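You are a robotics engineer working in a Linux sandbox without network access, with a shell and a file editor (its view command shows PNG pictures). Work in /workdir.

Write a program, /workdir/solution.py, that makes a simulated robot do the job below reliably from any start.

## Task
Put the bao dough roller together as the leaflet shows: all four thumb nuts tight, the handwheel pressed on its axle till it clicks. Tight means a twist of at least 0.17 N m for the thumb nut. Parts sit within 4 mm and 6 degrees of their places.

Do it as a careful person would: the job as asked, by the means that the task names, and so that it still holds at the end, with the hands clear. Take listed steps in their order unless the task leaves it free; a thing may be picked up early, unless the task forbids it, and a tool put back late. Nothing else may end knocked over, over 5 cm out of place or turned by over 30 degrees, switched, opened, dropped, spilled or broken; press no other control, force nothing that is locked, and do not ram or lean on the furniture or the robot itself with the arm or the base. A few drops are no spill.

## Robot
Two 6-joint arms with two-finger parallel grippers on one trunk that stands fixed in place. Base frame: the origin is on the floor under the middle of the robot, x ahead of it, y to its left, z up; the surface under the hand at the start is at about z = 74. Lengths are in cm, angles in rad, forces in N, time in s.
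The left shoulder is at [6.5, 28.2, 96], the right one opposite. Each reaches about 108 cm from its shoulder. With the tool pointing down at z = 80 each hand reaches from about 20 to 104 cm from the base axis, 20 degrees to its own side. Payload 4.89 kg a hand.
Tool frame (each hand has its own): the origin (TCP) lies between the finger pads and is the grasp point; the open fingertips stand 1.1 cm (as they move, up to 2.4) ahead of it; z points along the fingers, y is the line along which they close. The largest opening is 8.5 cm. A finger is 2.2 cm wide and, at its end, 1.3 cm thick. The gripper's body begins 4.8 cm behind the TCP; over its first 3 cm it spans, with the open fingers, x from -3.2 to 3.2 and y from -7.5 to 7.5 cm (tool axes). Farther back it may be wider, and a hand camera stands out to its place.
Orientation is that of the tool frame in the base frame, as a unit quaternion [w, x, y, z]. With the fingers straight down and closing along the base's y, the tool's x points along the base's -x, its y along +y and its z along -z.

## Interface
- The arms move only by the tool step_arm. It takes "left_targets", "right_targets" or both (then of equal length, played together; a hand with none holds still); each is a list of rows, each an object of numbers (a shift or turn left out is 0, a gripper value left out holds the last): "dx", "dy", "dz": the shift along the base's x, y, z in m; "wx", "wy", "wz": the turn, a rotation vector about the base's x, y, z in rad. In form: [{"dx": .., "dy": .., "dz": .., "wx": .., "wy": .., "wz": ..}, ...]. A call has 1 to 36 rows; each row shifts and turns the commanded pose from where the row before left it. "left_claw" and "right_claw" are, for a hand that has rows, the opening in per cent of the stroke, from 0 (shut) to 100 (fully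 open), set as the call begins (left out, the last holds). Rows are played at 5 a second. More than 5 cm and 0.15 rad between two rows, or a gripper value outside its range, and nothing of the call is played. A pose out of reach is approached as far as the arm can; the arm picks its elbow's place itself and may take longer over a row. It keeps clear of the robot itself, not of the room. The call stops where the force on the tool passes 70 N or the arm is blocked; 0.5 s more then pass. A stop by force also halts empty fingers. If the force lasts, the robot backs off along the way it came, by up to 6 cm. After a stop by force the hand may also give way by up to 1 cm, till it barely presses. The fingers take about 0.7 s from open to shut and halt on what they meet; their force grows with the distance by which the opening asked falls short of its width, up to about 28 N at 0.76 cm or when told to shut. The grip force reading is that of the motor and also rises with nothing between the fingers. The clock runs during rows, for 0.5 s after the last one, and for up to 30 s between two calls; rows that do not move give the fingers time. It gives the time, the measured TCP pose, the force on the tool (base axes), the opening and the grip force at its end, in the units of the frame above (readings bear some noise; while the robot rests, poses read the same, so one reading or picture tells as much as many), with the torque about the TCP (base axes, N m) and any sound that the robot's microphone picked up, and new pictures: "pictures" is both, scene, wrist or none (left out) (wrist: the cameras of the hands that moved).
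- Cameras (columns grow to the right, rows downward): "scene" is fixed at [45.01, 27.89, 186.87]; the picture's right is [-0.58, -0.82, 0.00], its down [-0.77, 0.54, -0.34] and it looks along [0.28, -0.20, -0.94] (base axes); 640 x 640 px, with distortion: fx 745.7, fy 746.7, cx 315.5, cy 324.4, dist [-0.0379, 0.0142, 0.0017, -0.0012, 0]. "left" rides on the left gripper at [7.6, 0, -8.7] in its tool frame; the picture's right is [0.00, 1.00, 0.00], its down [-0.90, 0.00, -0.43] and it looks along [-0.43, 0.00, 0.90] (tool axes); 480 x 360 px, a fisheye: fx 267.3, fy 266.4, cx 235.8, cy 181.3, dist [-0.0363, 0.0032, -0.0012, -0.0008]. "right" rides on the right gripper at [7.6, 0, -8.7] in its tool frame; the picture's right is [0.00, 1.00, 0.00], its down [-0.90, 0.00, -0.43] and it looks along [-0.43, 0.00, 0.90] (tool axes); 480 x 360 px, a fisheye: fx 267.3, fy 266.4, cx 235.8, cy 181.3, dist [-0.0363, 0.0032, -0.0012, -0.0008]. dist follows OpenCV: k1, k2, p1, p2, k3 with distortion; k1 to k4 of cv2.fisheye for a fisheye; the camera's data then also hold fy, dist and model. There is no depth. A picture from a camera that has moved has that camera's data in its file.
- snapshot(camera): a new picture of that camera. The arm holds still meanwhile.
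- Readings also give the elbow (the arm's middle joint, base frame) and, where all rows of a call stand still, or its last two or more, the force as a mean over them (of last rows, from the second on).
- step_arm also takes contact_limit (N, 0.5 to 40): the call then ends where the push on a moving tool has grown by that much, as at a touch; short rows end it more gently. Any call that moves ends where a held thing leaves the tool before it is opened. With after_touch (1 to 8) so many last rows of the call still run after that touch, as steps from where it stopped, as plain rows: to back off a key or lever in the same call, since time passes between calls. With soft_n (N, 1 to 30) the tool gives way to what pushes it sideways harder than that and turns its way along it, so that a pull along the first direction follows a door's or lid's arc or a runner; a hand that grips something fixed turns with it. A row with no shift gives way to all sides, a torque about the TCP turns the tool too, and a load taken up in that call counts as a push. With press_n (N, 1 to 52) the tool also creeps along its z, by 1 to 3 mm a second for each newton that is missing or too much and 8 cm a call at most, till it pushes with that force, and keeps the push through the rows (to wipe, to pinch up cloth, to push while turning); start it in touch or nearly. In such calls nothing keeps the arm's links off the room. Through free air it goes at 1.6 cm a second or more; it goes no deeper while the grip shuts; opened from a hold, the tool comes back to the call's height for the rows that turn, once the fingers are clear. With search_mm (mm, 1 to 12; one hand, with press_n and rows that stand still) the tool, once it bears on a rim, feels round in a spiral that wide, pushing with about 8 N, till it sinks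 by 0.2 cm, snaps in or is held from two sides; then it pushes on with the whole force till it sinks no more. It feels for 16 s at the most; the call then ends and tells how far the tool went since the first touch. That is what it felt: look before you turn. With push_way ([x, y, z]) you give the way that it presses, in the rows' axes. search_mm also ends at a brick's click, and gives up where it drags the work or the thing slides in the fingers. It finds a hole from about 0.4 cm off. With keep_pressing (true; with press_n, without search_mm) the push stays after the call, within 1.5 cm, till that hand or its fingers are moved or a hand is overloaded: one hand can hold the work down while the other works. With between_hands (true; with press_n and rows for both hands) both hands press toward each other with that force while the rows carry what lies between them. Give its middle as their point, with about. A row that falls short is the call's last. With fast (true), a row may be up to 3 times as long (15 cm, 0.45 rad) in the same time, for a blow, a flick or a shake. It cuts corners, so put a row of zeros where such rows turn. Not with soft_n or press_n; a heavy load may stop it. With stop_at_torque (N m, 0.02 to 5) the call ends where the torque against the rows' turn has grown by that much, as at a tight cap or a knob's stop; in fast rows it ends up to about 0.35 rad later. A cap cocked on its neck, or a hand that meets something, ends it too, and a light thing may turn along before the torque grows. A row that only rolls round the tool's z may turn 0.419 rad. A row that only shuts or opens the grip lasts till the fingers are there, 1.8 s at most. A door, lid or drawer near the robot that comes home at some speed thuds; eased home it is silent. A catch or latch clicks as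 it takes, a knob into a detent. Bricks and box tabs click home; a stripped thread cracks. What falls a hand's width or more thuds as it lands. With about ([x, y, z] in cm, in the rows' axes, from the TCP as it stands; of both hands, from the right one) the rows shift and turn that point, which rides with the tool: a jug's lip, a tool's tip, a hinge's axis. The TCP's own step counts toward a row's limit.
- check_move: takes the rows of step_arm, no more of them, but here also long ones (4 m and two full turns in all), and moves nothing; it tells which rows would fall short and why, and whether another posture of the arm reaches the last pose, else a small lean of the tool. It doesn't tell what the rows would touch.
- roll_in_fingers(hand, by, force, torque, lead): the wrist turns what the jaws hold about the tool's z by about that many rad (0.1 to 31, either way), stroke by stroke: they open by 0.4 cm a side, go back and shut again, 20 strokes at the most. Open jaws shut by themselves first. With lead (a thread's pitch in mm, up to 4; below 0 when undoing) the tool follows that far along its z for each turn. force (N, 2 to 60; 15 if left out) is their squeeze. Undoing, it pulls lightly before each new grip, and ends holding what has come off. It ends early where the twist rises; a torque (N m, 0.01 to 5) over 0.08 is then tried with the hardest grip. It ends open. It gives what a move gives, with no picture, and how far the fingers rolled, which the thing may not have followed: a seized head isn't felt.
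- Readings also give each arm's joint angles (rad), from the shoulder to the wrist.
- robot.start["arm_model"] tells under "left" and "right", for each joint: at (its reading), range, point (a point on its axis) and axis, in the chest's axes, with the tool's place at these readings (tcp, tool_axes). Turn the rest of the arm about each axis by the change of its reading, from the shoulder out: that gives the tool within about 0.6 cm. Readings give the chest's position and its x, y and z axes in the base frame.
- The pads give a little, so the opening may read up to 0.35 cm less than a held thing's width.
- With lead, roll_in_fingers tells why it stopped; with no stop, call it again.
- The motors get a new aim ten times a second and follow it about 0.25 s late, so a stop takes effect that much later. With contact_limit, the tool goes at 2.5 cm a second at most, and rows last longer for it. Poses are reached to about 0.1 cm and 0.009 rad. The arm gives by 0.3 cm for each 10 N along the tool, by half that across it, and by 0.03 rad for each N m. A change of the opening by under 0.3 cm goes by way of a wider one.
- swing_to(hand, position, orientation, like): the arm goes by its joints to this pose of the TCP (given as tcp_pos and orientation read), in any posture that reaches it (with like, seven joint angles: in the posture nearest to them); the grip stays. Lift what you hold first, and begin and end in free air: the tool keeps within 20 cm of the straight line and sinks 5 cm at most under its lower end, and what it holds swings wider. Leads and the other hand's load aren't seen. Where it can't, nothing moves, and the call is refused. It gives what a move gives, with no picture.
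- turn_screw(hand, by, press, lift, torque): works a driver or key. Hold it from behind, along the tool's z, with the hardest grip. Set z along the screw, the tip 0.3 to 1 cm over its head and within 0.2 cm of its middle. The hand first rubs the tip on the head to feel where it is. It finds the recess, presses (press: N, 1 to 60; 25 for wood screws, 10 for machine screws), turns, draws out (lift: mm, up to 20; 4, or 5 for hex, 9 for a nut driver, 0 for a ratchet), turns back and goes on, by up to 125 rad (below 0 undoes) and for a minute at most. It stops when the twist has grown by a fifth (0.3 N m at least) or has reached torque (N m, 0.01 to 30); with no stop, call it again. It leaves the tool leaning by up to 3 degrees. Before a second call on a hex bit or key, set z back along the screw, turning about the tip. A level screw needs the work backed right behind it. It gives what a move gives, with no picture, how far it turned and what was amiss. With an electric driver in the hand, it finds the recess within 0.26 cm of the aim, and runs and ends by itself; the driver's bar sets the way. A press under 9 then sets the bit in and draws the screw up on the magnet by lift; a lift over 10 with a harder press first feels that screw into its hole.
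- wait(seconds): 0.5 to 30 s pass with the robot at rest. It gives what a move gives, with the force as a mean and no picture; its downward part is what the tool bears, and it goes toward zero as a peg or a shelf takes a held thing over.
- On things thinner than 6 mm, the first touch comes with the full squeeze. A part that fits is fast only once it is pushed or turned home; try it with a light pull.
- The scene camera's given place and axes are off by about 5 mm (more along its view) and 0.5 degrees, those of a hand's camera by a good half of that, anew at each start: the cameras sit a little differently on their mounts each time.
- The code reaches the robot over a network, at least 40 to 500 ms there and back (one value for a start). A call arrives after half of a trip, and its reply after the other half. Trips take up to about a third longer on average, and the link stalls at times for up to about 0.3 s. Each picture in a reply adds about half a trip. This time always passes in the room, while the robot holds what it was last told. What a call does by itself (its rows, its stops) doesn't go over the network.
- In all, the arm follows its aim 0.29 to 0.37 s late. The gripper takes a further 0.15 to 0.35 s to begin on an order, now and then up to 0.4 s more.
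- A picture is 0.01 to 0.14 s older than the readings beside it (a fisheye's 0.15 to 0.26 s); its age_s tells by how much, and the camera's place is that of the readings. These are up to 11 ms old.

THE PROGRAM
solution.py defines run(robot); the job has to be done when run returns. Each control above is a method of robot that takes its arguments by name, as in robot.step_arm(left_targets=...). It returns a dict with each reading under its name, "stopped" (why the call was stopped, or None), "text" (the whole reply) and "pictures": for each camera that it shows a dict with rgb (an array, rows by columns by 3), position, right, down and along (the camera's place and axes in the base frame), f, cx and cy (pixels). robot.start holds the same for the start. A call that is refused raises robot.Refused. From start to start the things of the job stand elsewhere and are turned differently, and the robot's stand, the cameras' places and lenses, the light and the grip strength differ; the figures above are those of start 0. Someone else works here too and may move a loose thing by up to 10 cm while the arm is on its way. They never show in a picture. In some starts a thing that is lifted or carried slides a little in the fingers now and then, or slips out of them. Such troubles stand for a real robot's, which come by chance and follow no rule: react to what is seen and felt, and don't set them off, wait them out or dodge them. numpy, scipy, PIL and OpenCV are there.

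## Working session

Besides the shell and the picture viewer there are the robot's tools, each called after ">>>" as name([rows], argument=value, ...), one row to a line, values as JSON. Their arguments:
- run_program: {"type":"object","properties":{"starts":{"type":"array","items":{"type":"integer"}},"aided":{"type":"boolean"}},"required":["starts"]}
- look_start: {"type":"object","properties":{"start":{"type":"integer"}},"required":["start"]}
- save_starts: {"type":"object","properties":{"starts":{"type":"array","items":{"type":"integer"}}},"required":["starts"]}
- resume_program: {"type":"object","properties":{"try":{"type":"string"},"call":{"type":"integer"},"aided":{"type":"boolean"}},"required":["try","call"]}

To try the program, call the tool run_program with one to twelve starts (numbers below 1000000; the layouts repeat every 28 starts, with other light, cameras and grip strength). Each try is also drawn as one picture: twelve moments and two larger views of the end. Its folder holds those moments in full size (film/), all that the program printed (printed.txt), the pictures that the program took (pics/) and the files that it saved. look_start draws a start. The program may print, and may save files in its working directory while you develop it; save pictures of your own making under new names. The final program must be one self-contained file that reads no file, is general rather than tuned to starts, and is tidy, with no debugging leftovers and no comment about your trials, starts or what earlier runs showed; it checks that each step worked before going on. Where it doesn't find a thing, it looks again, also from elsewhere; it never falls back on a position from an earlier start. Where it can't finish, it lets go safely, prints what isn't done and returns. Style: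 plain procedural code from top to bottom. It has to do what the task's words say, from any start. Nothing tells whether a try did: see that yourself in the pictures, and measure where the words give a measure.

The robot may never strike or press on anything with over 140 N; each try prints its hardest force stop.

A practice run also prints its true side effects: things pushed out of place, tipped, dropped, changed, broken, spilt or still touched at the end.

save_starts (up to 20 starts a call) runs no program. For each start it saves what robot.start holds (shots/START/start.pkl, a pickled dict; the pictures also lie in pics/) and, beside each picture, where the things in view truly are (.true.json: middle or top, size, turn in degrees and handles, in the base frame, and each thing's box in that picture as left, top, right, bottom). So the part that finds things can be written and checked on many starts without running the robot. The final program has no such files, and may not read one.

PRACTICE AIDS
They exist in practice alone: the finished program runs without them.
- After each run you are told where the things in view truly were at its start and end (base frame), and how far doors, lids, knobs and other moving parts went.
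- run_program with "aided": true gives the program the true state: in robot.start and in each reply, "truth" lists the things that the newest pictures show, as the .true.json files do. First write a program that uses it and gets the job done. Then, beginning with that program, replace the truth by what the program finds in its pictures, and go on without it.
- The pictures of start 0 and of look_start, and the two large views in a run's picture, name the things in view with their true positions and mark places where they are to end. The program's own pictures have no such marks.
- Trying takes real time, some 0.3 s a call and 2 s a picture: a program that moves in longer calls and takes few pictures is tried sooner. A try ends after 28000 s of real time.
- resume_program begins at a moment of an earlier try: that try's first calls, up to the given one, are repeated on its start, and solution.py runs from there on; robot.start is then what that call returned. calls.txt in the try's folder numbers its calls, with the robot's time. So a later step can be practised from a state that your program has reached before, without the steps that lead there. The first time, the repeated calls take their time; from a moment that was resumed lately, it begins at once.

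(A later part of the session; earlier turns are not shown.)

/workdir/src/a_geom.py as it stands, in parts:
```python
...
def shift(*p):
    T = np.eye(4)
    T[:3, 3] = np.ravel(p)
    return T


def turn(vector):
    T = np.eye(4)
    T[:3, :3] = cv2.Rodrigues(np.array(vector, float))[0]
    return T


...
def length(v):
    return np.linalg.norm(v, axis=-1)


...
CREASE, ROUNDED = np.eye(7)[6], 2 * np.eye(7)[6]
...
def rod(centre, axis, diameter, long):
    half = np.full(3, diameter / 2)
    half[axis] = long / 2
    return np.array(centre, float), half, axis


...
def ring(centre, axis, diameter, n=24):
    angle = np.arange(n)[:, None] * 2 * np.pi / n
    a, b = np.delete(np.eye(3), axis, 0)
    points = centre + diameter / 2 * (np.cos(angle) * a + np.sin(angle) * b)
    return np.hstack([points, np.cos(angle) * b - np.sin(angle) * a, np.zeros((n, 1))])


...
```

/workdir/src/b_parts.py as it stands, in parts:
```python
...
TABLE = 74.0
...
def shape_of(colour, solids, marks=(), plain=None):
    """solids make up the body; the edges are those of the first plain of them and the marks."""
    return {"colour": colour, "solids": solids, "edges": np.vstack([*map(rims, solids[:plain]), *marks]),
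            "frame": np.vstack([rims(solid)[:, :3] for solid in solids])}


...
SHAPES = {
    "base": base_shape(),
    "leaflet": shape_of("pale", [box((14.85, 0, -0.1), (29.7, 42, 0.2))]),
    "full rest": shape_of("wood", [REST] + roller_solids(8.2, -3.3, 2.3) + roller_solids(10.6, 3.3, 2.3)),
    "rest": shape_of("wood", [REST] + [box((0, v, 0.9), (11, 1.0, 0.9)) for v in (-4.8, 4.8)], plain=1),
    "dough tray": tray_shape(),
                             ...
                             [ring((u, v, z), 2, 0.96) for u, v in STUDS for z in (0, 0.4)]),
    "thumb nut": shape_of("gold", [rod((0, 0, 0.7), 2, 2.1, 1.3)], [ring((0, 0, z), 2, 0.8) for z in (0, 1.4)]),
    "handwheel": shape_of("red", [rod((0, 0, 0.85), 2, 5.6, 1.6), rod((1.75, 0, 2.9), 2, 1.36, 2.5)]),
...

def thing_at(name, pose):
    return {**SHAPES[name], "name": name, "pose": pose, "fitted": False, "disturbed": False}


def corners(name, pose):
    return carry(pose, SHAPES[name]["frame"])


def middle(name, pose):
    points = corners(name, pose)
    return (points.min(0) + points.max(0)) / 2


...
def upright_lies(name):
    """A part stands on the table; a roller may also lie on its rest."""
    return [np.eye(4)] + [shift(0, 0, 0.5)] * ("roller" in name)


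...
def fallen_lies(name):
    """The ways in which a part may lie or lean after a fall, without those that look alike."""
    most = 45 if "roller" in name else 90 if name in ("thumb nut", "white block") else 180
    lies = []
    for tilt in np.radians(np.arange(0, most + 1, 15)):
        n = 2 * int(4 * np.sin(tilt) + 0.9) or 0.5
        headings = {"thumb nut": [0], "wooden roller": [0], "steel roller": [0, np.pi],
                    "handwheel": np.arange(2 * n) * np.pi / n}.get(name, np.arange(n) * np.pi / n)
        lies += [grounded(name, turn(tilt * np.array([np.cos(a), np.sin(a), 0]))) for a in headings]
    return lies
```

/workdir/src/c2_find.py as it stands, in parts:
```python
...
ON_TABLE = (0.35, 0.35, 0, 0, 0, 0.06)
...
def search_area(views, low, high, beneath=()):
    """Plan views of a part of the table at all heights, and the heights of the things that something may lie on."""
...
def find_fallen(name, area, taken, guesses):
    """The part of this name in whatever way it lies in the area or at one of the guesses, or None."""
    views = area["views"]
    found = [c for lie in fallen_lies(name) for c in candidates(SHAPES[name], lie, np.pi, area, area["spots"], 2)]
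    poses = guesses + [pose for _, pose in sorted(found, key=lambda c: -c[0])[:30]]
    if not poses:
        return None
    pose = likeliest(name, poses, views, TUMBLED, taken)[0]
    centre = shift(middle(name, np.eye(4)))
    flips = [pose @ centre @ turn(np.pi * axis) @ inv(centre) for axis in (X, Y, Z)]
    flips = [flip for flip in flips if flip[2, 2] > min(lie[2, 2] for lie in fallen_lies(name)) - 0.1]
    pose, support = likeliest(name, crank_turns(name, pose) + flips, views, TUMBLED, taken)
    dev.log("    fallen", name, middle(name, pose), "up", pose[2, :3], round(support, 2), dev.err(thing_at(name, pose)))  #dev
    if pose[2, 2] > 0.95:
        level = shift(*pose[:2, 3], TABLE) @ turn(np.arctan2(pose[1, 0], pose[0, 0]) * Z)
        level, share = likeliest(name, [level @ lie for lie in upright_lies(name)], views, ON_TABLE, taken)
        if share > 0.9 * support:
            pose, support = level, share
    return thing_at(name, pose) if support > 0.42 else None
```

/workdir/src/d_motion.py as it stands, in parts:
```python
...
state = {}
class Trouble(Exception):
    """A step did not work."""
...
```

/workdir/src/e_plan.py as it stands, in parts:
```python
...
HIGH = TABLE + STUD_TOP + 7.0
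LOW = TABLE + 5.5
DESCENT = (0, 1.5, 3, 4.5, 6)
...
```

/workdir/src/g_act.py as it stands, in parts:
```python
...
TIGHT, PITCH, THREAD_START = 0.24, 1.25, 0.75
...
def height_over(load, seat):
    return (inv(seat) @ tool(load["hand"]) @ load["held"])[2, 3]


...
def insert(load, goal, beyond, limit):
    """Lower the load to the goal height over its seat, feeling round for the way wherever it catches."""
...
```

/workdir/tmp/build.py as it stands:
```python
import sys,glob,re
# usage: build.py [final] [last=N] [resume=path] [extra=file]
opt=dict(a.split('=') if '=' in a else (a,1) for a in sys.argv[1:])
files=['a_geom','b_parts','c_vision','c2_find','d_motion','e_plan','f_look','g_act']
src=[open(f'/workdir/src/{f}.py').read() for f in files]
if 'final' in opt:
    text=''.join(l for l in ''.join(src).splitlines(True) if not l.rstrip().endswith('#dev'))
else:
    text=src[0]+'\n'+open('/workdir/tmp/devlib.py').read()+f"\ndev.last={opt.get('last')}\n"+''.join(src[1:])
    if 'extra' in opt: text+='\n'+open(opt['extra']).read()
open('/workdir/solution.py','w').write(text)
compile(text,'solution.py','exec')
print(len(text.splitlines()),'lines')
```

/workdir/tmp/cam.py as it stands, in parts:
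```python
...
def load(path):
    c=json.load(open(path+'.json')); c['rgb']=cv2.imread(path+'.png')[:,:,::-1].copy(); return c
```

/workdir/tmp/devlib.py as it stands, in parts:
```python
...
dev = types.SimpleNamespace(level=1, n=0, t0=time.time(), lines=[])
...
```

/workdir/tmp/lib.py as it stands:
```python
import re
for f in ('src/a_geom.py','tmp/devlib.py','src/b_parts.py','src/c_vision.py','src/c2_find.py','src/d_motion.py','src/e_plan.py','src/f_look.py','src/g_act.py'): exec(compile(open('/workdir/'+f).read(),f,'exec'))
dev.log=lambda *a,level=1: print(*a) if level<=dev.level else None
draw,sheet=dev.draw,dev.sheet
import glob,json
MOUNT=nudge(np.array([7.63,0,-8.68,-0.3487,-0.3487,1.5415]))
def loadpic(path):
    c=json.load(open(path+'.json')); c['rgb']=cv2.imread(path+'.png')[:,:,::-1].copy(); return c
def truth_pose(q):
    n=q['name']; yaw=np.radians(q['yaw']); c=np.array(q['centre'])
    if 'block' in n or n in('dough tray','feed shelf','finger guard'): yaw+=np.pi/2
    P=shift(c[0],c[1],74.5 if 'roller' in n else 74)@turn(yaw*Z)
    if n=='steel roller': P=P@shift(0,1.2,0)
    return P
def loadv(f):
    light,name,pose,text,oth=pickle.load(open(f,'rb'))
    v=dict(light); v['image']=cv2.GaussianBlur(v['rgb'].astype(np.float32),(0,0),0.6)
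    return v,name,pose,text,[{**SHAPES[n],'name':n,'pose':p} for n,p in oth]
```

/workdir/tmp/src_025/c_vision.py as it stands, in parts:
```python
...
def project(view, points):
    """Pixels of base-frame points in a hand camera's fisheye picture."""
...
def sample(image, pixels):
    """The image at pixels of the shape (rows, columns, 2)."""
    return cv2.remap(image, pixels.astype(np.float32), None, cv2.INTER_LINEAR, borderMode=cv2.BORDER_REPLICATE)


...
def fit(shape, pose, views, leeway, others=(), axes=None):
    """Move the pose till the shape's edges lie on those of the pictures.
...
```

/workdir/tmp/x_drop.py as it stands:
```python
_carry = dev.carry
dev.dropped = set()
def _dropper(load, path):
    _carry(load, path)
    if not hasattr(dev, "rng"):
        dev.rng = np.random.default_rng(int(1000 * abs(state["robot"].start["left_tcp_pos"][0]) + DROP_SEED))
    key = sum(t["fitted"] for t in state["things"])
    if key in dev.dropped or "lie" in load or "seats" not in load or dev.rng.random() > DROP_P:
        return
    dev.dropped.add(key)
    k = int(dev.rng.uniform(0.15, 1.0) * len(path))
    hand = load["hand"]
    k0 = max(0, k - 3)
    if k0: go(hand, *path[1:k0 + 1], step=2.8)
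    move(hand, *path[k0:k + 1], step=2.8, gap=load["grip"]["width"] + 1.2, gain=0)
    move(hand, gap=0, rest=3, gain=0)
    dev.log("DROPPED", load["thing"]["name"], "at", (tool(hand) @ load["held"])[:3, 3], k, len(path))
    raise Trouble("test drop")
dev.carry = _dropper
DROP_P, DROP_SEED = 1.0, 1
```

```bash
cd /workdir; grep -n -B8 -A14 TROUBLE runs/027_start20/log.txt | cut -c1-250; grep -A40 "STEP handwheel" runs/027_start20/log.txt | sed -E 's/(left)_(tcp_pos|force|mean force|moment|finger_gap|gripper_force): [^|]*\| //g' | cut -c1-900 | tail -9; grep -h "seated\|STEP" runs/027_start*/log.txt | grep -v thumb | awk '/STEP/{n=$0; sub(/.*STEP /,"",n); sub(/ \[.*/,"",n)} /seated/{sub(/.*seated/,""); print n, $0}'
```

```text
14-[   72.9 c17] found thumb nut [ 87.733 -17.132  74.   ] err [ 0.03 -0.03  0.  ] tilt 0
15-[   72.9 c17] found thumb nut [85.949 20.67  74.   ] err [0.05 0.07 0.  ] tilt 0
16-[   72.9 c17] found thumb nut [92.606 18.105 74.   ] err [0.01 0.   0.  ] tilt 0
17-[   72.9 c17] found thumb nut [ 94.119 -20.202  74.   ] err [ 0.02 -0.    0.  ] tilt 0
18-[   72.9 c17] STEP dough tray [95.356  8.839 74.   ]
19-[   72.9 c17]   plan halfway right tilt 38 width 6.6 gap 8.4 drop 0 seat [79. 26. 74.] up [0. 0. 1.] cost 2.65
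20-[  113.0 c20]     sight dough tray [95.346  8.741 74.   ] off 0.098 support 0.67 err [-0.05 -0.06 -0.  ] tilt 0
21-[  116.6 c21]     STOP [-0.46  -0.322 -0.222] [0.2, -0.5, 0.8] [-0.02, -0.02, -0.02] 8.53 stopped in row 12 (right hand): the force on the tool changed by as much as was asked; the commanded pose now lies on the row's line, as far along as the too
22:[  116.6 c21] TROUBLE the right hand was stopped: stopped in row 12 (right hand): the force on the tool changed by as much as was asked; the commanded pose now lies on the row's line, as far along as the tool got
23-[  169.8 c36]     fallen dough tray [96.883  0.863 74.915] up [-0.02  -0.008  1.   ] 0.79 err [-0.02 -0.04 -0.23] tilt 0
24-[  205.8 c39]     fallen dough tray [96.875  0.913 75.104] up [0.012 0.007 1.   ] 0.73 err [-0.02  0.01 -0.03] tilt 0
25-[  205.8 c39] STEP dough tray [96.822  0.93  74.   ]
26-[  205.8 c39]   plan halfway right tilt 38 width 6.6 gap 8.4 drop 0 seat [79. 26. 74.] up [0. 0. 1.] cost 2.65
27-[  238.5 c42]     sight dough tray [96.706  0.688 74.   ] off 0.269 support 0.64 err [-0.19 -0.21 -0.  ] tilt 0
28-[  242.2 c43]     sight dough tray [96.728  0.713 74.   ] off 0.034 support 0.72 err [-0.17 -0.19  0.  ] tilt 0
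29-[  246.5 c46]     gap 6.6 23.7 [0.1, -0.4, 0.0]
30-[  249.5 c47]     carry 14 heights [6. 6. 6. 6. 8.]
31-[  254.6 c48]     in hand [0.019 0.015 0.037] [ 0.004 -0.003 -0.002] support 0.65 gap 6.6 err [ 0.02 -0.28 -0.02] tilt 0 prior err [ 0.   -0.29 -0.06] tilt 0
32-[  259.2 c50]     STOP [-0.354  0.019 -0.362] [0.3, 0.2, 0.3] [-0.03, -0.02, -0.03] 6.6 stopped in row 9 (right hand): the force on the tool changed by as much as was asked; the commanded pose now lies on the row's line, as far along as the tool g
33-[  263.4 c53]     sight dough tray [78.993 26.153 74.   ] off 0.153 support 0.61 err [-0.01 -0.15  0.  ] tilt 0
34-[  263.4 c53]   plan direct left tilt 0 width 6.6 gap 8.4 drop 0.0 seat [81.982  2.012 74.799] up [-0. -0.  1.] cost 0.23
35-[  274.1 c56]     sight dough tray [78.964 26.237 74.   ] off 0.089 support 0.62 err [-0.04 -0.06  0.  ] tilt 0
36-[  277.8 c57]     sight dough tray [79.013 26.307 74.   ] off 0.085 support 0.64 err [0.01 0.01 0.  ] tilt 0
[ 2070.4 c438]     sight handwheel [ 79.013 -13.93   74.   ] off 0.063 support 0.92 err [ 0.01 -0.03 -0.  ] tilt 0
[ 2074.0 c439]     sight handwheel [ 79.022 -13.906  74.   ] off 0.025 support 0.84 err [ 0.02 -0.01 -0.  ] tilt 0
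[ 2078.2 c442]     gap 5.6 23.3 [-1.3, -0.4, -0.3]
[ 2081.2 c443]     carry 24 heights [6. 6. 6. 6. 6. 6. 6. 6.]
[ 2087.1 c444]     in hand [-0.01   0.002  0.003] [ 0.   -0.02 -0.  ] support 0.85 gap 5.6 err [ 0.02  0.04 -0.01] tilt 90 prior err [0.03 0.04 0.03] tilt 90
[ 2095.9 c450]     down [-0.005  0.045  0.079] [-1.3, -0.5, -0.9]
[ 2097.8 c451]     TEXT -0.22535436805218012 ['stopped', 'text', 't', 'left_tcp_pos', 'left_orientation', 'left_force', 'left_mean force', 'left_moment', 'left_finger_gap', 'left_gripper_force', 'left_joint angles', 'left_elbow', 'right_tcp_pos', 'right_orientation', 'right_force', 'right_mean force', 'right_moment', 'right_finger_gap', 'right_gripper_force', 'right_joint angles', 'right_elbow', "right joints allow a turn about the tool's z of", 'the right tool went since the first touch', 'chest position', 'chest axes', 'heard', 'stopped in row 7 (right hand)', 'truth', 'pictures'] right_tcp_pos: [74.51, -9.4, 82.24] | right_force: [0.2, -0.6, -1.5] | right_mean force: [-0.87, -7.62, -0.75] | right_moment: [0.02, -0.01, -0.04] | right_finger_gap: 5.6 | right_gripper_force: 23.8 | right joints allow a turn about the tool's z of: [4.538, -1.396] | the right tool went since the first touch
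[ 2100.1 c452]     STOP [-0.726  0.002  1.185] [-0.1, 0.5, -0.1] [-0.03, 0.01, 0.0] 5.6 stopped in row 9 (right hand): the force on the tool changed by as much as was asked; the commanded pose now lies on the row's line, as far along as the tool got
[ 2100.1 c452]     TEXT -0.015354387775698086 right_tcp_pos: [74.51, -9.61, 82.24] | right_force: [-0.1, 0.5, -0.1] | right_moment: [-0.03, 0.01, 0.0] | right_finger_gap: 5.6 | right_gripper_force: 23.6 | right joints allow a turn about the tool's z of: [4.538, -1.396] | stopped in row 9 (right hand): the force on the tool changed by as much as was asked; the commanded pose now lies on the row's line, as far along as the tool got
dough tray  [ 0.195 -0.174 -0.214] [-0.376  0.982  0.119] top -0.13 side 0.29
feed shelf  [ 0.005 -0.006 -0.007] [-0.402  2.214 -0.045] top 0.17 side 0.09
brass block  [-0.028 -0.077 -0.03 ] [-0.067 -0.108  0.185] top -0.02 side 0.09
brass block  [ 0.024 -0.029  0.022] [-0.209 -0.295 -0.694] top 0.04 side 0.08
wooden roller  [0.111 0.041 0.044] [ 0.086  0.278 -0.228] top 0.06 side 0.16
white block  [ 0.068 -0.102  0.084] [-0.091 -0.476 -0.227] top 0.11 side 0.14
white block  [ 0.044 -0.076  0.026] [-0.079 -0.244 -0.   ] top 0.04 side 0.09
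steel roller  [ 0.108 -0.221  0.099] [ 0.903  0.246 -0.002] top 0.23 side 0.3
black block  [ 0.102 -0.029  0.045] [-0.653  0.057 -0.098] top 0.06 side 0.11
black block  [ 0.054 -0.048  0.072] [-0.252  0.398 -0.203] top 0.1 side 0.09
finger guard  [-0.015  0.031  0.152] [-0.264  0.758 -0.23 ] top 0.23 side 0.06
dough tray  [-0.087 -0.12   0.162] [ 0.385 -0.7    0.084] top 0.23 side 0.18
feed shelf  [ 0.059  0.027 -0.192] [-0.06   0.499  0.061] top -0.15 side 0.09
brass block  [ 0.104 -0.022  0.006] [-0.091 -0.22  -0.037] top 0.02 side 0.11
brass block  [-0.004 -0.059 -0.039] [ 0.274  0.206 -0.414] top -0.02 side 0.1
wooden roller  [-0.054  0.078  0.136] [ 0.102 -0.164  0.002] top 0.15 side 0.1
white block  [ 0.064 -0.043  0.092] [-0.154 -0.324  0.098] top 0.11 side 0.08
white block  [ 0.064 -0.081  0.028] [-0.402 -0.451 -0.218] top 0.06 side 0.11
steel roller  [-0.004  0.158  0.105] [ 0.659 -0.02  -0.275] top 0.2 side 0.16
black block  [0.024 0.022 0.023] [-0.762  0.452  0.142] top 0.06 side 0.08
black block  [-0.045  0.038 -0.   ] [-0.496  0.248 -0.341] top 0.02 side 0.09
finger guard  [-0.023  0.02   0.098] [ 0.006 -1.006 -0.377] top 0.16 side 0.09
```

```bash
cd /workdir
python3 - <<'E'
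import re
def sub(p,a,b,n=1):
    s=open(p).read(); assert a in s,(p,a); open(p,'w').write(s.replace(a,b,n))
sub('src/b_parts.py','[ring((0, 0, z), 2, 0.8) for z in (0, 1.4)]),','[ring(1.4 * Z, 2, 0.8), ring(0 * Z, 2, 0.97)]),')
sub('src/b_parts.py','90 if name in ("thumb nut", "white block") else 180','90 if name == "white block" else 180')
sub('src/b_parts.py','}\n\n\n\ndef thing_at','}\n\n\ndef thing_at')
sub('src/e_plan.py','LOW = TABLE + 5.5','LOW = TABLE + 2.5')
E
cat > tmp/th.py <<'E'
# offline: re-run hunts from dumps:  th.py [level] files...
import sys; sys.path.insert(0,'tmp')
from lib import *
import time
def load_hunt(f):
    name,last,guesses,spot,reach,light,things,truth=pickle.load(open(f,'rb'))
    views=[{**l,'image':cv2.GaussianBlur(l['rgb'].astype(np.float32),(0,0),0.6),'clear':l['clear'].astype(np.float32)} for l in light]
    state.update(things=[{**thing_at(n,p),'fitted':ft} for n,p,ft in things],reading={'truth':truth})
    return name,last,guesses,spot,reach,views
if __name__=='__main__':
  dev.level=int(sys.argv[1]); ims=[]
  for f in sys.argv[2:]:
    name,last,guesses,spot,reach,views=load_hunt(f); t=time.time()
    area=search_area(views,spot[:2]-reach,spot[:2]+reach,state['things'])
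    th=find_fallen(name,area,state['things'],guesses)
    print(f,len(views),'views',th and (middle(name,th['pose']),th['pose'][2,:3]),f'{time.time()-t:.0f}s')
    if th: ims+=[draw(v,[(th,th['pose'])],size=300,others=state['things']) for v in views[-3:]]
  if ims: sheet(ims,'tmp/a.png',6)
E
ls runs/027_start1/h*; python3 tmp/th.py 2 runs/027_start1/h0385.pkl | tail -8;  python3 tmp/th.py 2 runs/027_start1/h0411.pkl | tail -8
```

```text
runs/027_start1/h0094.pkl
runs/027_start1/h0097.pkl
runs/027_start1/h0119.pkl
runs/027_start1/h0122.pkl
runs/027_start1/h0139.pkl
runs/027_start1/h0142.pkl
runs/027_start1/h0158.pkl
runs/027_start1/h0161.pkl
runs/027_start1/h0382.pkl
runs/027_start1/h0385.pkl
runs/027_start1/h0408.pkl
runs/027_start1/h0411.pkl
runs/027_start1/h0540.pkl
runs/027_start1/h0543.pkl
runs/027_start1/h0565.pkl
runs/027_start1/h0568.pkl
runs/027_start1/h0590.pkl
runs/027_start1/h0593.pkl
runs/027_start1/h0615.pkl
runs/027_start1/h0618.pkl
runs/027_start1/h0640.pkl
runs/027_start1/h0643.pkl
runs/027_start1/h0665.pkl
runs/027_start1/h0668.pkl
      tried thumb nut [ 85.121 -10.469  75.6  ] [-0.011  0.495  0.869] 0.31 399 -16
      tried thumb nut [87.593 -9.826 74.789] [0.064 0.014 0.998] 0.64 417 122
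      tried thumb nut [87.593 -9.826 74.779] [ 0.107 -0.054 -0.993] 0.61 419 110
      tried thumb nut [87.59  -9.828 74.781] [-0.107  0.053 -0.993] 0.61 419 110
      tried thumb nut [87.587 -9.823 74.799] [-0.07  -0.016  0.997] 0.64 419 123
    fallen thumb nut [87.587 -9.823 74.799] up [-0.07  -0.016  0.997] 0.64 err [-0.01  0.08  0.1 ] tilt 180
      tried thumb nut [87.58 -9.87 74.7 ] [-0. -0.  1.] 0.62 415 112
runs/027_start1/h0385.pkl 6 views (array([87.58, -9.87, 74.7 ]), array([-0., -0.,  1.])) 12s
      tried thumb nut [82.588 -5.951 74.919] [ 0.014  0.864 -0.503] 0.27 419 -34
      tried thumb nut [82.666 -5.162 74.814] [ 0.042 -0.018  0.999] 0.67 413 133
      tried thumb nut [82.653 -5.095 74.772] [ 0.008  0.01  -1.   ] 0.5 406 60
      tried thumb nut [82.644 -5.082 74.76 ] [ 0.009 -0.026 -1.   ] 0.5 403 62
      tried thumb nut [82.663 -5.169 74.814] [-0.041  0.027  0.999] 0.67 408 132
    fallen thumb nut [82.666 -5.162 74.814] up [ 0.042 -0.018  0.999] 0.67 err [-0.04  0.04  0.11] tilt 0
      tried thumb nut [82.698 -5.151 74.7  ] [ 0. -0.  1.] 0.64 409 118
runs/027_start1/h0411.pkl 6 views (array([82.698, -5.151, 74.7  ]), array([ 0., -0.,  1.])) 13s
```

```bash
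cd /workdir; cat > tmp/t12.py <<'E'
import sys; sys.path.insert(0,'tmp')
from th import *
from scipy.optimize import minimize
def score(views,c,r,z,part):
    tot=[]
    for v in views:
        eye=v['pose'][:2,3]-c; a0=np.arctan2(eye[1],eye[0])
        a=a0+{'all':np.linspace(0,6.28,32,endpoint=False),'far':np.pi+np.linspace(-1.2,1.2,16),'near':np.linspace(-1.2,1.2,16)}[part]
        P=lambda r:project(v,np.stack([c[0]+r*np.cos(a),c[1]+r*np.sin(a),74+z+0*a],-1)[None])
        i,o=sample(v['image'],P(r-0.03)),sample(v['image'],P(r+0.03))
        tot.append(np.minimum(length(i-o)/(i.mean(-1)+30),0.3).mean())
    return np.mean(tot)
for f,c in (('h0385',(87.6,-9.85)),('h0411',(82.7,-5.15))):
    *_,views=load_hunt(f'runs/027_start1/{f}.pkl'); views=views[3:]
    best=max(((score(views,np.array(c)+(dx,dy),r,z,'all'),dx,dy,r,z) for dx in np.arange(-.1,.11,.025) for dy in np.arange(-.1,.11,.025) for r in np.arange(.3,.6,.025) for z in (1.2,1.3,1.4,1.5)))
    print(f,'hole',np.round(best,3)); c=np.array(c)+best[1:3]
    for part,z in (('far',1.4),('near',1.4),('near',0)):
        rs=np.arange(.75,1.25,.025); s=np.array([score(views,c,r,z,part) for r in rs]); print(' ',part,z,'r',rs[s.argmax()].round(3),(s*100).round().astype(int))
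E
python3 tmp/t12.py; python3 tmp/th.py 1 runs/027_start1/h0385.pkl runs/027_start1/h0411.pkl
```

```text
h0385 hole [ 0.282 -0.05  -0.     0.4    1.5  ]
  far 1.4 r 0.975 [ 4  4  5  6  8 10 12 13 14 15 15 14 13 12 11  9  8  7  6  5]
  near 1.4 r 0.95 [ 9 11 13 15 17 19 19 20 20 19 19 18 17 16 15 14 14 13 12 12]
  near 0 r 0.95 [ 6  7  8  9 10 12 13 14 14 14 14 13 12 10  9  8  7  6  5  4]
h0411 hole [ 0.25  -0.05  -0.025  0.35   1.4  ]
  far 1.4 r 1.05 [ 5  6  6  6  7  7  7  8  9  9 10 10 10 10 10  9  9  8  7  6]
  near 1.4 r 1.05 [ 5  5  6  7  9 11 14 16 18 20 22 23 23 23 22 21 20 18 16 14]
  near 0 r 0.975 [10 10 10 11 12 14 15 15 16 16 16 16 15 14 13 12 12 11 10  9]
    fallen thumb nut [87.587 -9.823 74.799] up [-0.07  -0.016  0.997] 0.64 err [-0.01  0.08  0.1 ] tilt 180
runs/027_start1/h0385.pkl 6 views (array([87.58, -9.87, 74.7 ]), array([-0., -0.,  1.])) 13s
    fallen thumb nut [82.666 -5.162 74.814] up [ 0.042 -0.018  0.999] 0.67 err [-0.04  0.04  0.11] tilt 0
runs/027_start1/h0411.pkl 6 views (array([82.698, -5.151, 74.7  ]), array([ 0., -0.,  1.])) 13s
```

View /workdir/tmp/a.png

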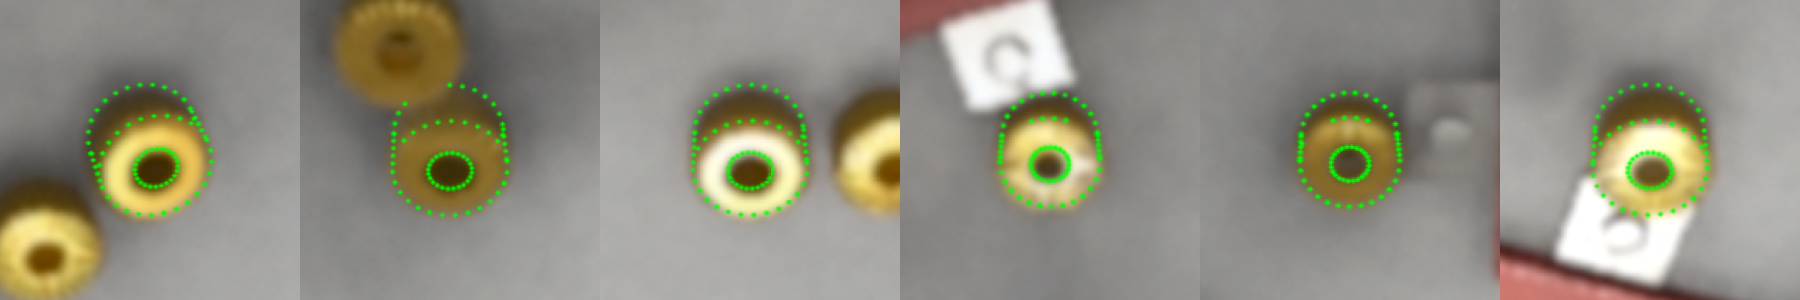

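```bash
cd /workdir; cat > tmp/ed.py <<'E'
def sub(p,a,b,n=1):
    p='/workdir/src/'+p+'.py' if '/' not in p else p
    s=open(p).read(); assert a in s,(p,a); open(p,'w').write(s.replace(a,b,n))
E
cd tmp; python3 - <<'E'
from ed import sub
sub('b_parts','''shape_of("gold", [rod((0, 0, 0.7), 2, 2.1, 1.3)], [ring(1.4 * Z, 2, 0.8), ring(0 * Z, 2, 0.97)]),''',
'''shape_of("gold", [rod((0, 0, 0.82), 2, 2.14, 1.0), rod((0, 0, 0.16), 2, 1.88, 0.32)],
                          [ring(1.32 * Z, 2, 2.14) + CREASE, ring(1.4 * Z, 2, 0.78),
                           ring(0 * Z, 2, 1.88) + CREASE, ring(0 * Z, 2, 0.92)], plain=0),''')
E
cd ..; for h in 0382 0385 0408 0411 0543; do python3 tmp/th.py 2 runs/027_start1/h$h.pkl | tail -7 | cut -c1-110; done
cat > tmp/t13.py <<'E'
import sys; sys.path.insert(0,'tmp')
from lib import *
F=shift(0,0,1.4)@turn(np.pi*X)
for f in sorted(glob.glob(sys.argv[1]+'/v*.pkl')):
    v,name,pose,text,oth=loadv(f)
    if name=='thumb nut' and text[0]=='s' and pose[2,3]<74.1:
        a,sa=fit(SHAPES[name],pose,[v],ON_TABLE,oth); b,sb=fit(SHAPES[name],pose@F,[v],ON_TABLE,oth,shift(pose[:3,3]))
        print(f[-13:-8],text,round(sa,2),round(sb,2),(a-pose)[:2,3].round(2),end=' | ')
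E
python3 tmp/t13.py runs/027_start1;  python3 tmp/t13.py runs/027_start20
```

```text
      tried thumb nut [ 84.916 -10.287  76.073] [ 0.001  0.966 -0.26 ] 0.4 206 11
      tried thumb nut [87.575 -9.847 74.868] [ 0.031  0.021 -0.999] 0.76 163 66
      tried thumb nut [87.539 -9.833 74.762] [ 0.049 -0.008  0.999] 0.68 167 56
      tried thumb nut [87.545 -9.829 74.761] [-0.048  0.01   0.999] 0.69 167 58
      tried thumb nut [87.572 -9.845 74.864] [-0.028 -0.021 -0.999] 0.74 163 64
    fallen thumb nut [87.575 -9.847 74.868] up [ 0.031  0.021 -0.999] 0.76 err [-0.03  0.05  0.13] tilt 180
runs/027_start1/h0382.pkl 3 views (array([87.575, -9.847, 74.868]), array([ 0.031,  0.021, -0.999])) 14s
      tried thumb nut [ 85.134 -10.311  75.73 ] [ 0.015  0.966 -0.257] 0.4 372 18
      tried thumb nut [87.562 -9.856 74.862] [ 0.014  0.014 -1.   ] 0.77 354 149
      tried thumb nut [87.589 -9.855 74.685] [ 0.011 -0.035  0.999] 0.63 345 97
      tried thumb nut [87.584 -9.853 74.684] [-0.01   0.035  0.999] 0.63 345 97
      tried thumb nut [87.56  -9.852 74.863] [-0.013 -0.013 -1.   ] 0.77 354 150
    fallen thumb nut [87.56  -9.852 74.863] up [-0.013 -0.013 -1.   ] 0.77 err [-0.04  0.04  0.12] tilt 180
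runs/027_start1/h0385.pkl 6 views (array([87.56 , -9.852, 74.863]), array([-0.013, -0.013, -1.   ])) 14s
      tried thumb nut [82.646 -5.21  74.804] [-0.026  0.023  0.999] 0.7 167 58
      tried thumb nut [82.682 -5.12  74.882] [-0.04  -0.059 -0.997] 0.55 169 33
      tried thumb nut [82.675 -5.116 74.881] [ 0.038  0.057 -0.998] 0.55 168 33
      tried thumb nut [82.667 -5.198 74.774] [ 0.048 -0.008  0.999] 0.71 167 60
    fallen thumb nut [82.667 -5.198 74.774] up [ 0.048 -0.008  0.999] 0.71 err [-0.02 -0.    0.11] tilt 0
      tried thumb nut [82.677 -5.169 74.66 ] [ 0. -0.  1.] 0.66 167 52
runs/027_start1/h0408.pkl 3 views (array([82.677, -5.169, 74.66 ]), array([ 0., -0.,  1.])) 13s
      tried thumb nut [82.652 -5.216 74.768] [-0.038  0.079  0.996] 0.71 341 124
      tried thumb nut [82.679 -5.168 74.885] [-0.025 -0.13  -0.991] 0.52 360 61
      tried thumb nut [82.686 -5.17  74.888] [ 0.03   0.126 -0.992] 0.52 361 60
      tried thumb nut [82.655 -5.216 74.766] [ 0.034 -0.081  0.996] 0.71 342 122
    fallen thumb nut [82.652 -5.216 74.768] up [-0.038  0.079  0.996] 0.71 err [-0.04 -0.03  0.1 ] tilt 0
      tried thumb nut [82.677 -5.157 74.66 ] [0. 0. 1.] 0.66 336 104
runs/027_start1/h0411.pkl 6 views (array([82.677, -5.157, 74.66 ]), array([0., 0., 1.])) 14s
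      tried thumb nut [72.166 13.951 85.056] [-0.109  0.05   0.993] 0.76 274 113
      tried thumb nut [72.136 13.977 85.116] [-0.108 -0.035 -0.994] 0.62 296 81
      tried thumb nut [72.125 13.972 85.112] [ 0.099 -0.033 -0.995] 0.64 299 88
      tried thumb nut [72.155 13.951 85.055] [ 0.105 -0.053  0.993] 0.77 273 113
    fallen thumb nut [72.155 13.951 85.055] up [ 0.105 -0.053  0.993] 0.77 err [ 0.07 -0.06  0.19] tilt 0
      tried thumb nut [72.211 13.879 74.66 ] [0. 0. 1.] 0.53 18 3
runs/027_start1/h0543.pkl 6 views (array([72.155, 13.951, 85.055]), array([ 0.105, -0.053,  0.993])) 13s
v0331 s0.78 o0.05 0.69 0.66 [0.01 0.01] | v0332 s0.62 o0.02 0.53 0.49 [0.03 0.  ] | v0361 s0.77 o0.04 0.77 0.52 [ 0.   -0.01] | v0362 s0.72 o0.04 0.69 0.55 [0.02 0.01] | v0387 s0.82 o0.05 0.76 0.52 [ 0.02 -0.01] | v0388 s0.54 o0.01 0.54 0.4 [0.06 0.02] | v0413 s0.77 o0.08 0.73 0.48 [0. 0.] | v0414 s0.59 o0.02 0.51 0.49 [0.06 0.03] | v0424 s0.84 o0.04 0.79 0.57 [-0.01  0.01] | v0427 s0.74 o0.05 0.62 0.58 [0.01 0.01] | v0428 s0.60 o0.02 0.55 0.52 [-0.04  0.01] | v0457 s0.83 o0.04 0.77 0.52 [-0.01 -0.01] | v0458 s0.70 o0.01 0.59 0.49 [-0.02  0.01] | v0486 s0.66 o0.04 0.71 0.78 [-0.02 -0.02] | v0487 s0.45 o0.01 0.58 0.6 [-0.02 -0.02] | v0264 s0.73 o0.04 0.67 0.58 [ 0.02 -0.01] | v0265 s0.62 o0.03 0.51 0.5 [-0.02  0.  ] | v0305 s0.77 o0.02 0.69 0.61 [0.01 0.01] | v0306 s0.68 o0.02 0.59 0.58 [-0.02 -0.04] | v0316 s0.71 o0.11 0.64 0.51 [-0.03  0.01] | v0318 s0.77 o0.12 0.7 0.65 [ 0.03 -0.02] | v0319 s0.61 o0.05 0.53 0.51 [ 0.04 -0.01] | v0348 s0.82 o0.03 0.75 0.54 [0.02 0.03] | v0349 s0.59 o0.01 0.58 0.48 [ 0.02 -0.01] | v0377 s0.77 o0.07 0.72 0.64 [-0.01  0.01] | v0378 s0.64 o0.01 0.7 0.53 [-0.03  0.01] | v0388 s0.73 o0.16 0.62 0.55 [-0.01 -0.  ] | v0390 s0.75 o0.07 0.67 0.51 [0.03 0.01] |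 v0391 s0.60 o0.03 0.51 0.48 [ 0.06 -0.07] | 
```

```bash
cd /workdir/tmp; python3 - <<'E'
from ed import sub
sub('b_parts','''rod((0, 0, 0.82), 2, 2.14, 1.0), rod((0, 0, 0.16), 2, 1.88, 0.32)],
                          [ring(1.32 * Z, 2, 2.14) + CREASE, ring(1.4 * Z, 2, 0.78),
                           ring(0 * Z, 2, 1.88) + CREASE,''','''rod((0, 0, 0.84), 2, 2.12, 1.04), rod((0, 0, 0.16), 2, 1.9, 0.32)],
                          [ring(1.36 * Z, 2, 2.12) + CREASE, ring(1.42 * Z, 2, 0.8),
                           ring(0 * Z, 2, 1.92) + CREASE,''')
sub('c2_find','''    results = []
    for pose in poses:
''','''    twins = [middle(name, t["pose"]) for t in others if t["name"] == name]
    results = []
    for pose in poses:
''')
sub('c2_find','''        count = sum(len(visible''','''        if any(length(twin - middle(name, pose)) < 1.2 for twin in twins):
            support = 0
        count = sum(len(visible''')
sub('g_act','''        insert(load, THREAD_START, 0.25, 6)
''','''        insert(load, THREAD_START, 0.45, 6)
        if height_over(load, seat) < THREAD_START - 0.3:
            for key in ("held", "home"):
                load[key] = load[key] @ shift(0, 0, 1.4) @ turn(np.pi * X)
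            raise Trouble("the thumb nut is upside down and misses the thread")
''')
E
cd ..; for h in 0385 0411 0543; do python3 tmp/th.py 2 runs/027_start1/h$h.pkl | tail -6 | cut -c1-110; done; python3 tmp/t13.py runs/027_start1; sed -n 19,135p runs/027_start1/log.txt | grep -v "sight\|gap\|carry\|seated\|down" | cut -c1-190
```

```text
      tried thumb nut [87.567 -9.846 74.853] [-0.019  0.019 -1.   ] 0.75 363 144
      tried thumb nut [87.552 -9.836 74.738] [-0.    -0.042  0.999] 0.64 356 102
      tried thumb nut [87.556 -9.825 74.756] [0.001 0.052 0.999] 0.64 358 103
      tried thumb nut [87.574 -9.846 74.852] [ 0.018 -0.02  -1.   ] 0.75 364 144
    fallen thumb nut [87.574 -9.846 74.852] up [ 0.018 -0.02  -1.   ] 0.75 err [-0.03  0.05  0.13] tilt 180
runs/027_start1/h0385.pkl 6 views (array([87.574, -9.846, 74.852]), array([ 0.018, -0.02 , -1.   ])) 12s
      tried thumb nut [82.697 -5.111 74.795] [ 0.016  0.082 -0.997] 0.53 366 66
      tried thumb nut [82.699 -5.129 74.81 ] [-0.005 -0.092 -0.996] 0.54 366 68
      tried thumb nut [82.671 -5.185 74.727] [-0.011  0.066  0.998] 0.7 347 123
    fallen thumb nut [82.671 -5.185 74.727] up [-0.011  0.066  0.998] 0.7 err [-0.02  0.01  0.04] tilt 0
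      tried thumb nut [82.679 -5.162 74.68 ] [0. 0. 1.] 0.67 347 110
runs/027_start1/h0411.pkl 6 views (array([82.679, -5.162, 74.68 ]), array([0., 0., 1.])) 11s
      tried thumb nut [71.649 13.08  85.805] [-0.004  0.559  0.829] 0.41 310 20
      tried thumb nut [71.548 12.99  85.721] [ 0.01  -0.505 -0.863] 0.39 305 14
      tried thumb nut [71.875 13.607 85.167] [ 0.058  0.567 -0.821] 0 224 -78
      tried thumb nut [71.649 13.073 85.804] [ 0.007 -0.563  0.826] 0.42 310 22
    fallen thumb nut [71.649 13.073 85.804] up [ 0.007 -0.563  0.826] 0.42 err [-0.5  -0.97  0.89] tilt 0
runs/027_start1/h0543.pkl 6 views (array([71.649, 13.073, 85.804]), array([ 0.007, -0.563,  0.826])) 10s
v0331 s0.78 o0.05 0.76 0.67 [-0.03 -0.02] | v0332 s0.62 o0.02 0.63 0.54 [-0.03  0.06] | v0361 s0.77 o0.04 0.82 0.53 [-0.02 -0.02] | v0362 s0.72 o0.04 0.74 0.54 [-0. -0.] | v0387 s0.82 o0.05 0.82 0.54 [-0.01 -0.  ] | v0388 s0.54 o0.01 0.6 0.43 [0.04 0.05] | v0413 s0.77 o0.08 0.76 0.5 [-0.    0.01] | v0414 s0.59 o0.02 0.56 0.52 [ 0. -0.] | v0424 s0.84 o0.04 0.85 0.58 [-0.02  0.01] | v0427 s0.74 o0.05 0.67 0.61 [-0. -0.] | v0428 s0.60 o0.02 0.65 0.53 [-0.03 -0.08] | v0457 s0.83 o0.04 0.82 0.57 [-0.03 -0.01] | v0458 s0.70 o0.01 0.69 0.49 [-0.03  0.02] | v0486 s0.66 o0.04 0.71 0.77 [-0.02 -0.01] | v0487 s0.45 o0.01 0.56 0.56 [-0.02 -0.01] | [  138.4 c35] STEP feed shelf [87.311 25.851 74.   ]
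[  177.6 c53] STEP brass block [70.863 20.872 74.   ]
[  223.9 c72] STEP brass block [62.712 22.833 74.   ]
[  239.0 c79]     STOP [-0.013 -0.058  0.07 ] [0.1, -0.2, -0.7] [0.01, -0.01, 0.01] 0.01 stopped in row 7 (left hand): the held thing left the tool; the commanded pose is now the measured on
[  239.0 c79] TROUBLE the left hand was stopped: stopped in row 7 (left hand): the held thing left the tool; the commanded pose is now the measured one
[  289.2 c94]     fallen brass block [61.823 21.778 74.853] up [ 0.02   1.    -0.002] 0.71 err [ 0.02 -0.02  0.05] tilt 90
[  324.6 c97]     fallen brass block [61.834 21.799 74.9  ] up [-0.012 -1.     0.001] 0.7 err [ 0.03 -0.    0.1 ] tilt 90
[  324.6 c97] STEP brass block [62.545 22.887 74.899]
[  361.3 c104]     STOP [0.093 0.065 0.034] [0.2, 0.1, 0.5] [-0.02, -0.02, 0.01] 0.0 stopped in row 8 (left hand): the held thing left the tool; the commanded pose is now the measured one
[  361.3 c104] TROUBLE the left hand was stopped: stopped in row 8 (left hand): the held thing left the tool; the commanded pose is now the measured one
[  413.8 c119]     fallen brass block [62.397 21.126 74.938] up [ 0.008  1.    -0.019] 0.64 err [-0.    0.03  0.14] tilt 90
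[  450.2 c122]     fallen brass block [62.392 21.097 74.911] up [ 0.005 -1.    -0.012] 0.65 err [-0.01 -0.    0.11] tilt 90
[  450.2 c122] STEP brass block [63.456 21.844 74.927]
[  491.9 c132]     STOP [ 0.442 -0.043 -0.267] [1.0, -0.5, 0.0] [0.0, 0.06, 0.03] 6.59 stopped in row 10 (left hand): the force on the tool changed by as much as was asked; the commanded pos
[  514.8 c139]     fallen brass block [81.044 30.563 75.395] up [ 0.    -0.012  1.   ] 0.81 err [ 0.04 -0.04  0.1 ] tilt 0
[  549.1 c142]     fallen brass block [81.045 30.567 75.404] up [-0.     0.015  1.   ] 0.81 err [ 0.04 -0.03  0.1 ] tilt 0
[  587.9 c152]     STOP [-0.007 -0.045 -0.579] [-0.1, 0.1, -2.4] [-0.02, -0.01, 0.02] 1.59 stopped in row 11 (left hand): the force on the tool changed by as much as was asked; the commanded
[  606.2 c158]     fallen brass block [81.026 29.922 75.383] up [0.    0.024 1.   ] 0.8 err [ 0.03 -0.08  0.08] tilt 0
[  641.5 c161]     fallen brass block [81.03  29.948 75.387] up [ 0.    -0.012  1.   ] 0.81 err [ 0.03 -0.05  0.09] tilt 0
[  698.9 c180] STEP wooden roller [ 66.318 -22.875  74.5  ]
[  734.3 c195]     STOP [-0.041 -0.125 -0.438] [0.3, -0.1, 1.4] [-0.01, 0.0, 0.02] 3.58 stopped in row 16 (right hand): the force on the tool changed by as much as was asked; the commanded p
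[  741.0 c199] STEP white block [59.192 -1.46  74.   ]
[  792.1 c219] STEP white block [72.827 46.043 74.   ]
[  839.3 c238] STEP steel roller [ 73.065 -23.661  74.5  ]
[  880.8 c257] STEP black block [71.055 36.817 74.   ]
```

```bash
cd /workdir/tmp; python3 - <<'E'
from ed import sub
s=open('/workdir/src/c2_find.py').read()
a=s[s.index('    if pose[2, 2] > 0.95:'):]
sub('c2_find',a,'''    for lie in upright_lies(name):
        level = shift(*pose[:2, 3], TABLE) @ turn(np.arctan2(pose[1, 0], pose[0, 0]) * Z) @ lie
        if np.abs(corners(name, pose) - corners(name, level))[:, 2].max() < 0.33:
            pose = fit(SHAPES[name], level, views, ON_TABLE, taken)[0]
            break
    return thing_at(name, pose) if support > 0.5 else None
''')
sub('/workdir/tmp/x_drop.py','DROP_P, DROP_SEED = 1.0, 1','DROP_P, DROP_SEED = 0.4, 1')
E
cd ..; python3 tmp/th.py 1 runs/027_start1/h0540.pkl runs/027_start1/h0142.pkl runs/027_start1/h0094.pkl runs/027_start1/h0097.pkl; python3 tmp/build.py extra=tmp/x_drop.py
```

```text
    fallen thumb nut [76.85   0.024 85.042] up [ 0.024 -0.008 -1.   ] 0.66 err [-0.05  0.02  0.12] tilt 180
runs/027_start1/h0540.pkl 3 views (array([76.85 ,  0.024, 85.042]), array([ 0.024, -0.008, -1.   ])) 12s
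    fallen brass block [81.045 30.567 75.404] up [-0.     0.015  1.   ] 0.81 err [ 0.04 -0.03  0.1 ] tilt 0
runs/027_start1/h0142.pkl 6 views (array([81.066, 30.575, 75.3  ]), array([0., 0., 1.])) 19s
    fallen brass block [61.823 21.778 74.853] up [ 0.02   1.    -0.002] 0.71 err [ 0.02 -0.02  0.05] tilt 90
runs/027_start1/h0094.pkl 3 views (array([61.823, 21.778, 74.853]), array([ 0.02 ,  1.   , -0.002])) 21s
    fallen brass block [61.834 21.799 74.9  ] up [-0.012 -1.     0.001] 0.7 err [ 0.03 -0.    0.1 ] tilt 90
runs/027_start1/h0097.pkl 6 views (array([61.834, 21.799, 74.9  ]), array([-0.012, -1.   ,  0.001])) 19s
1612 lines
```

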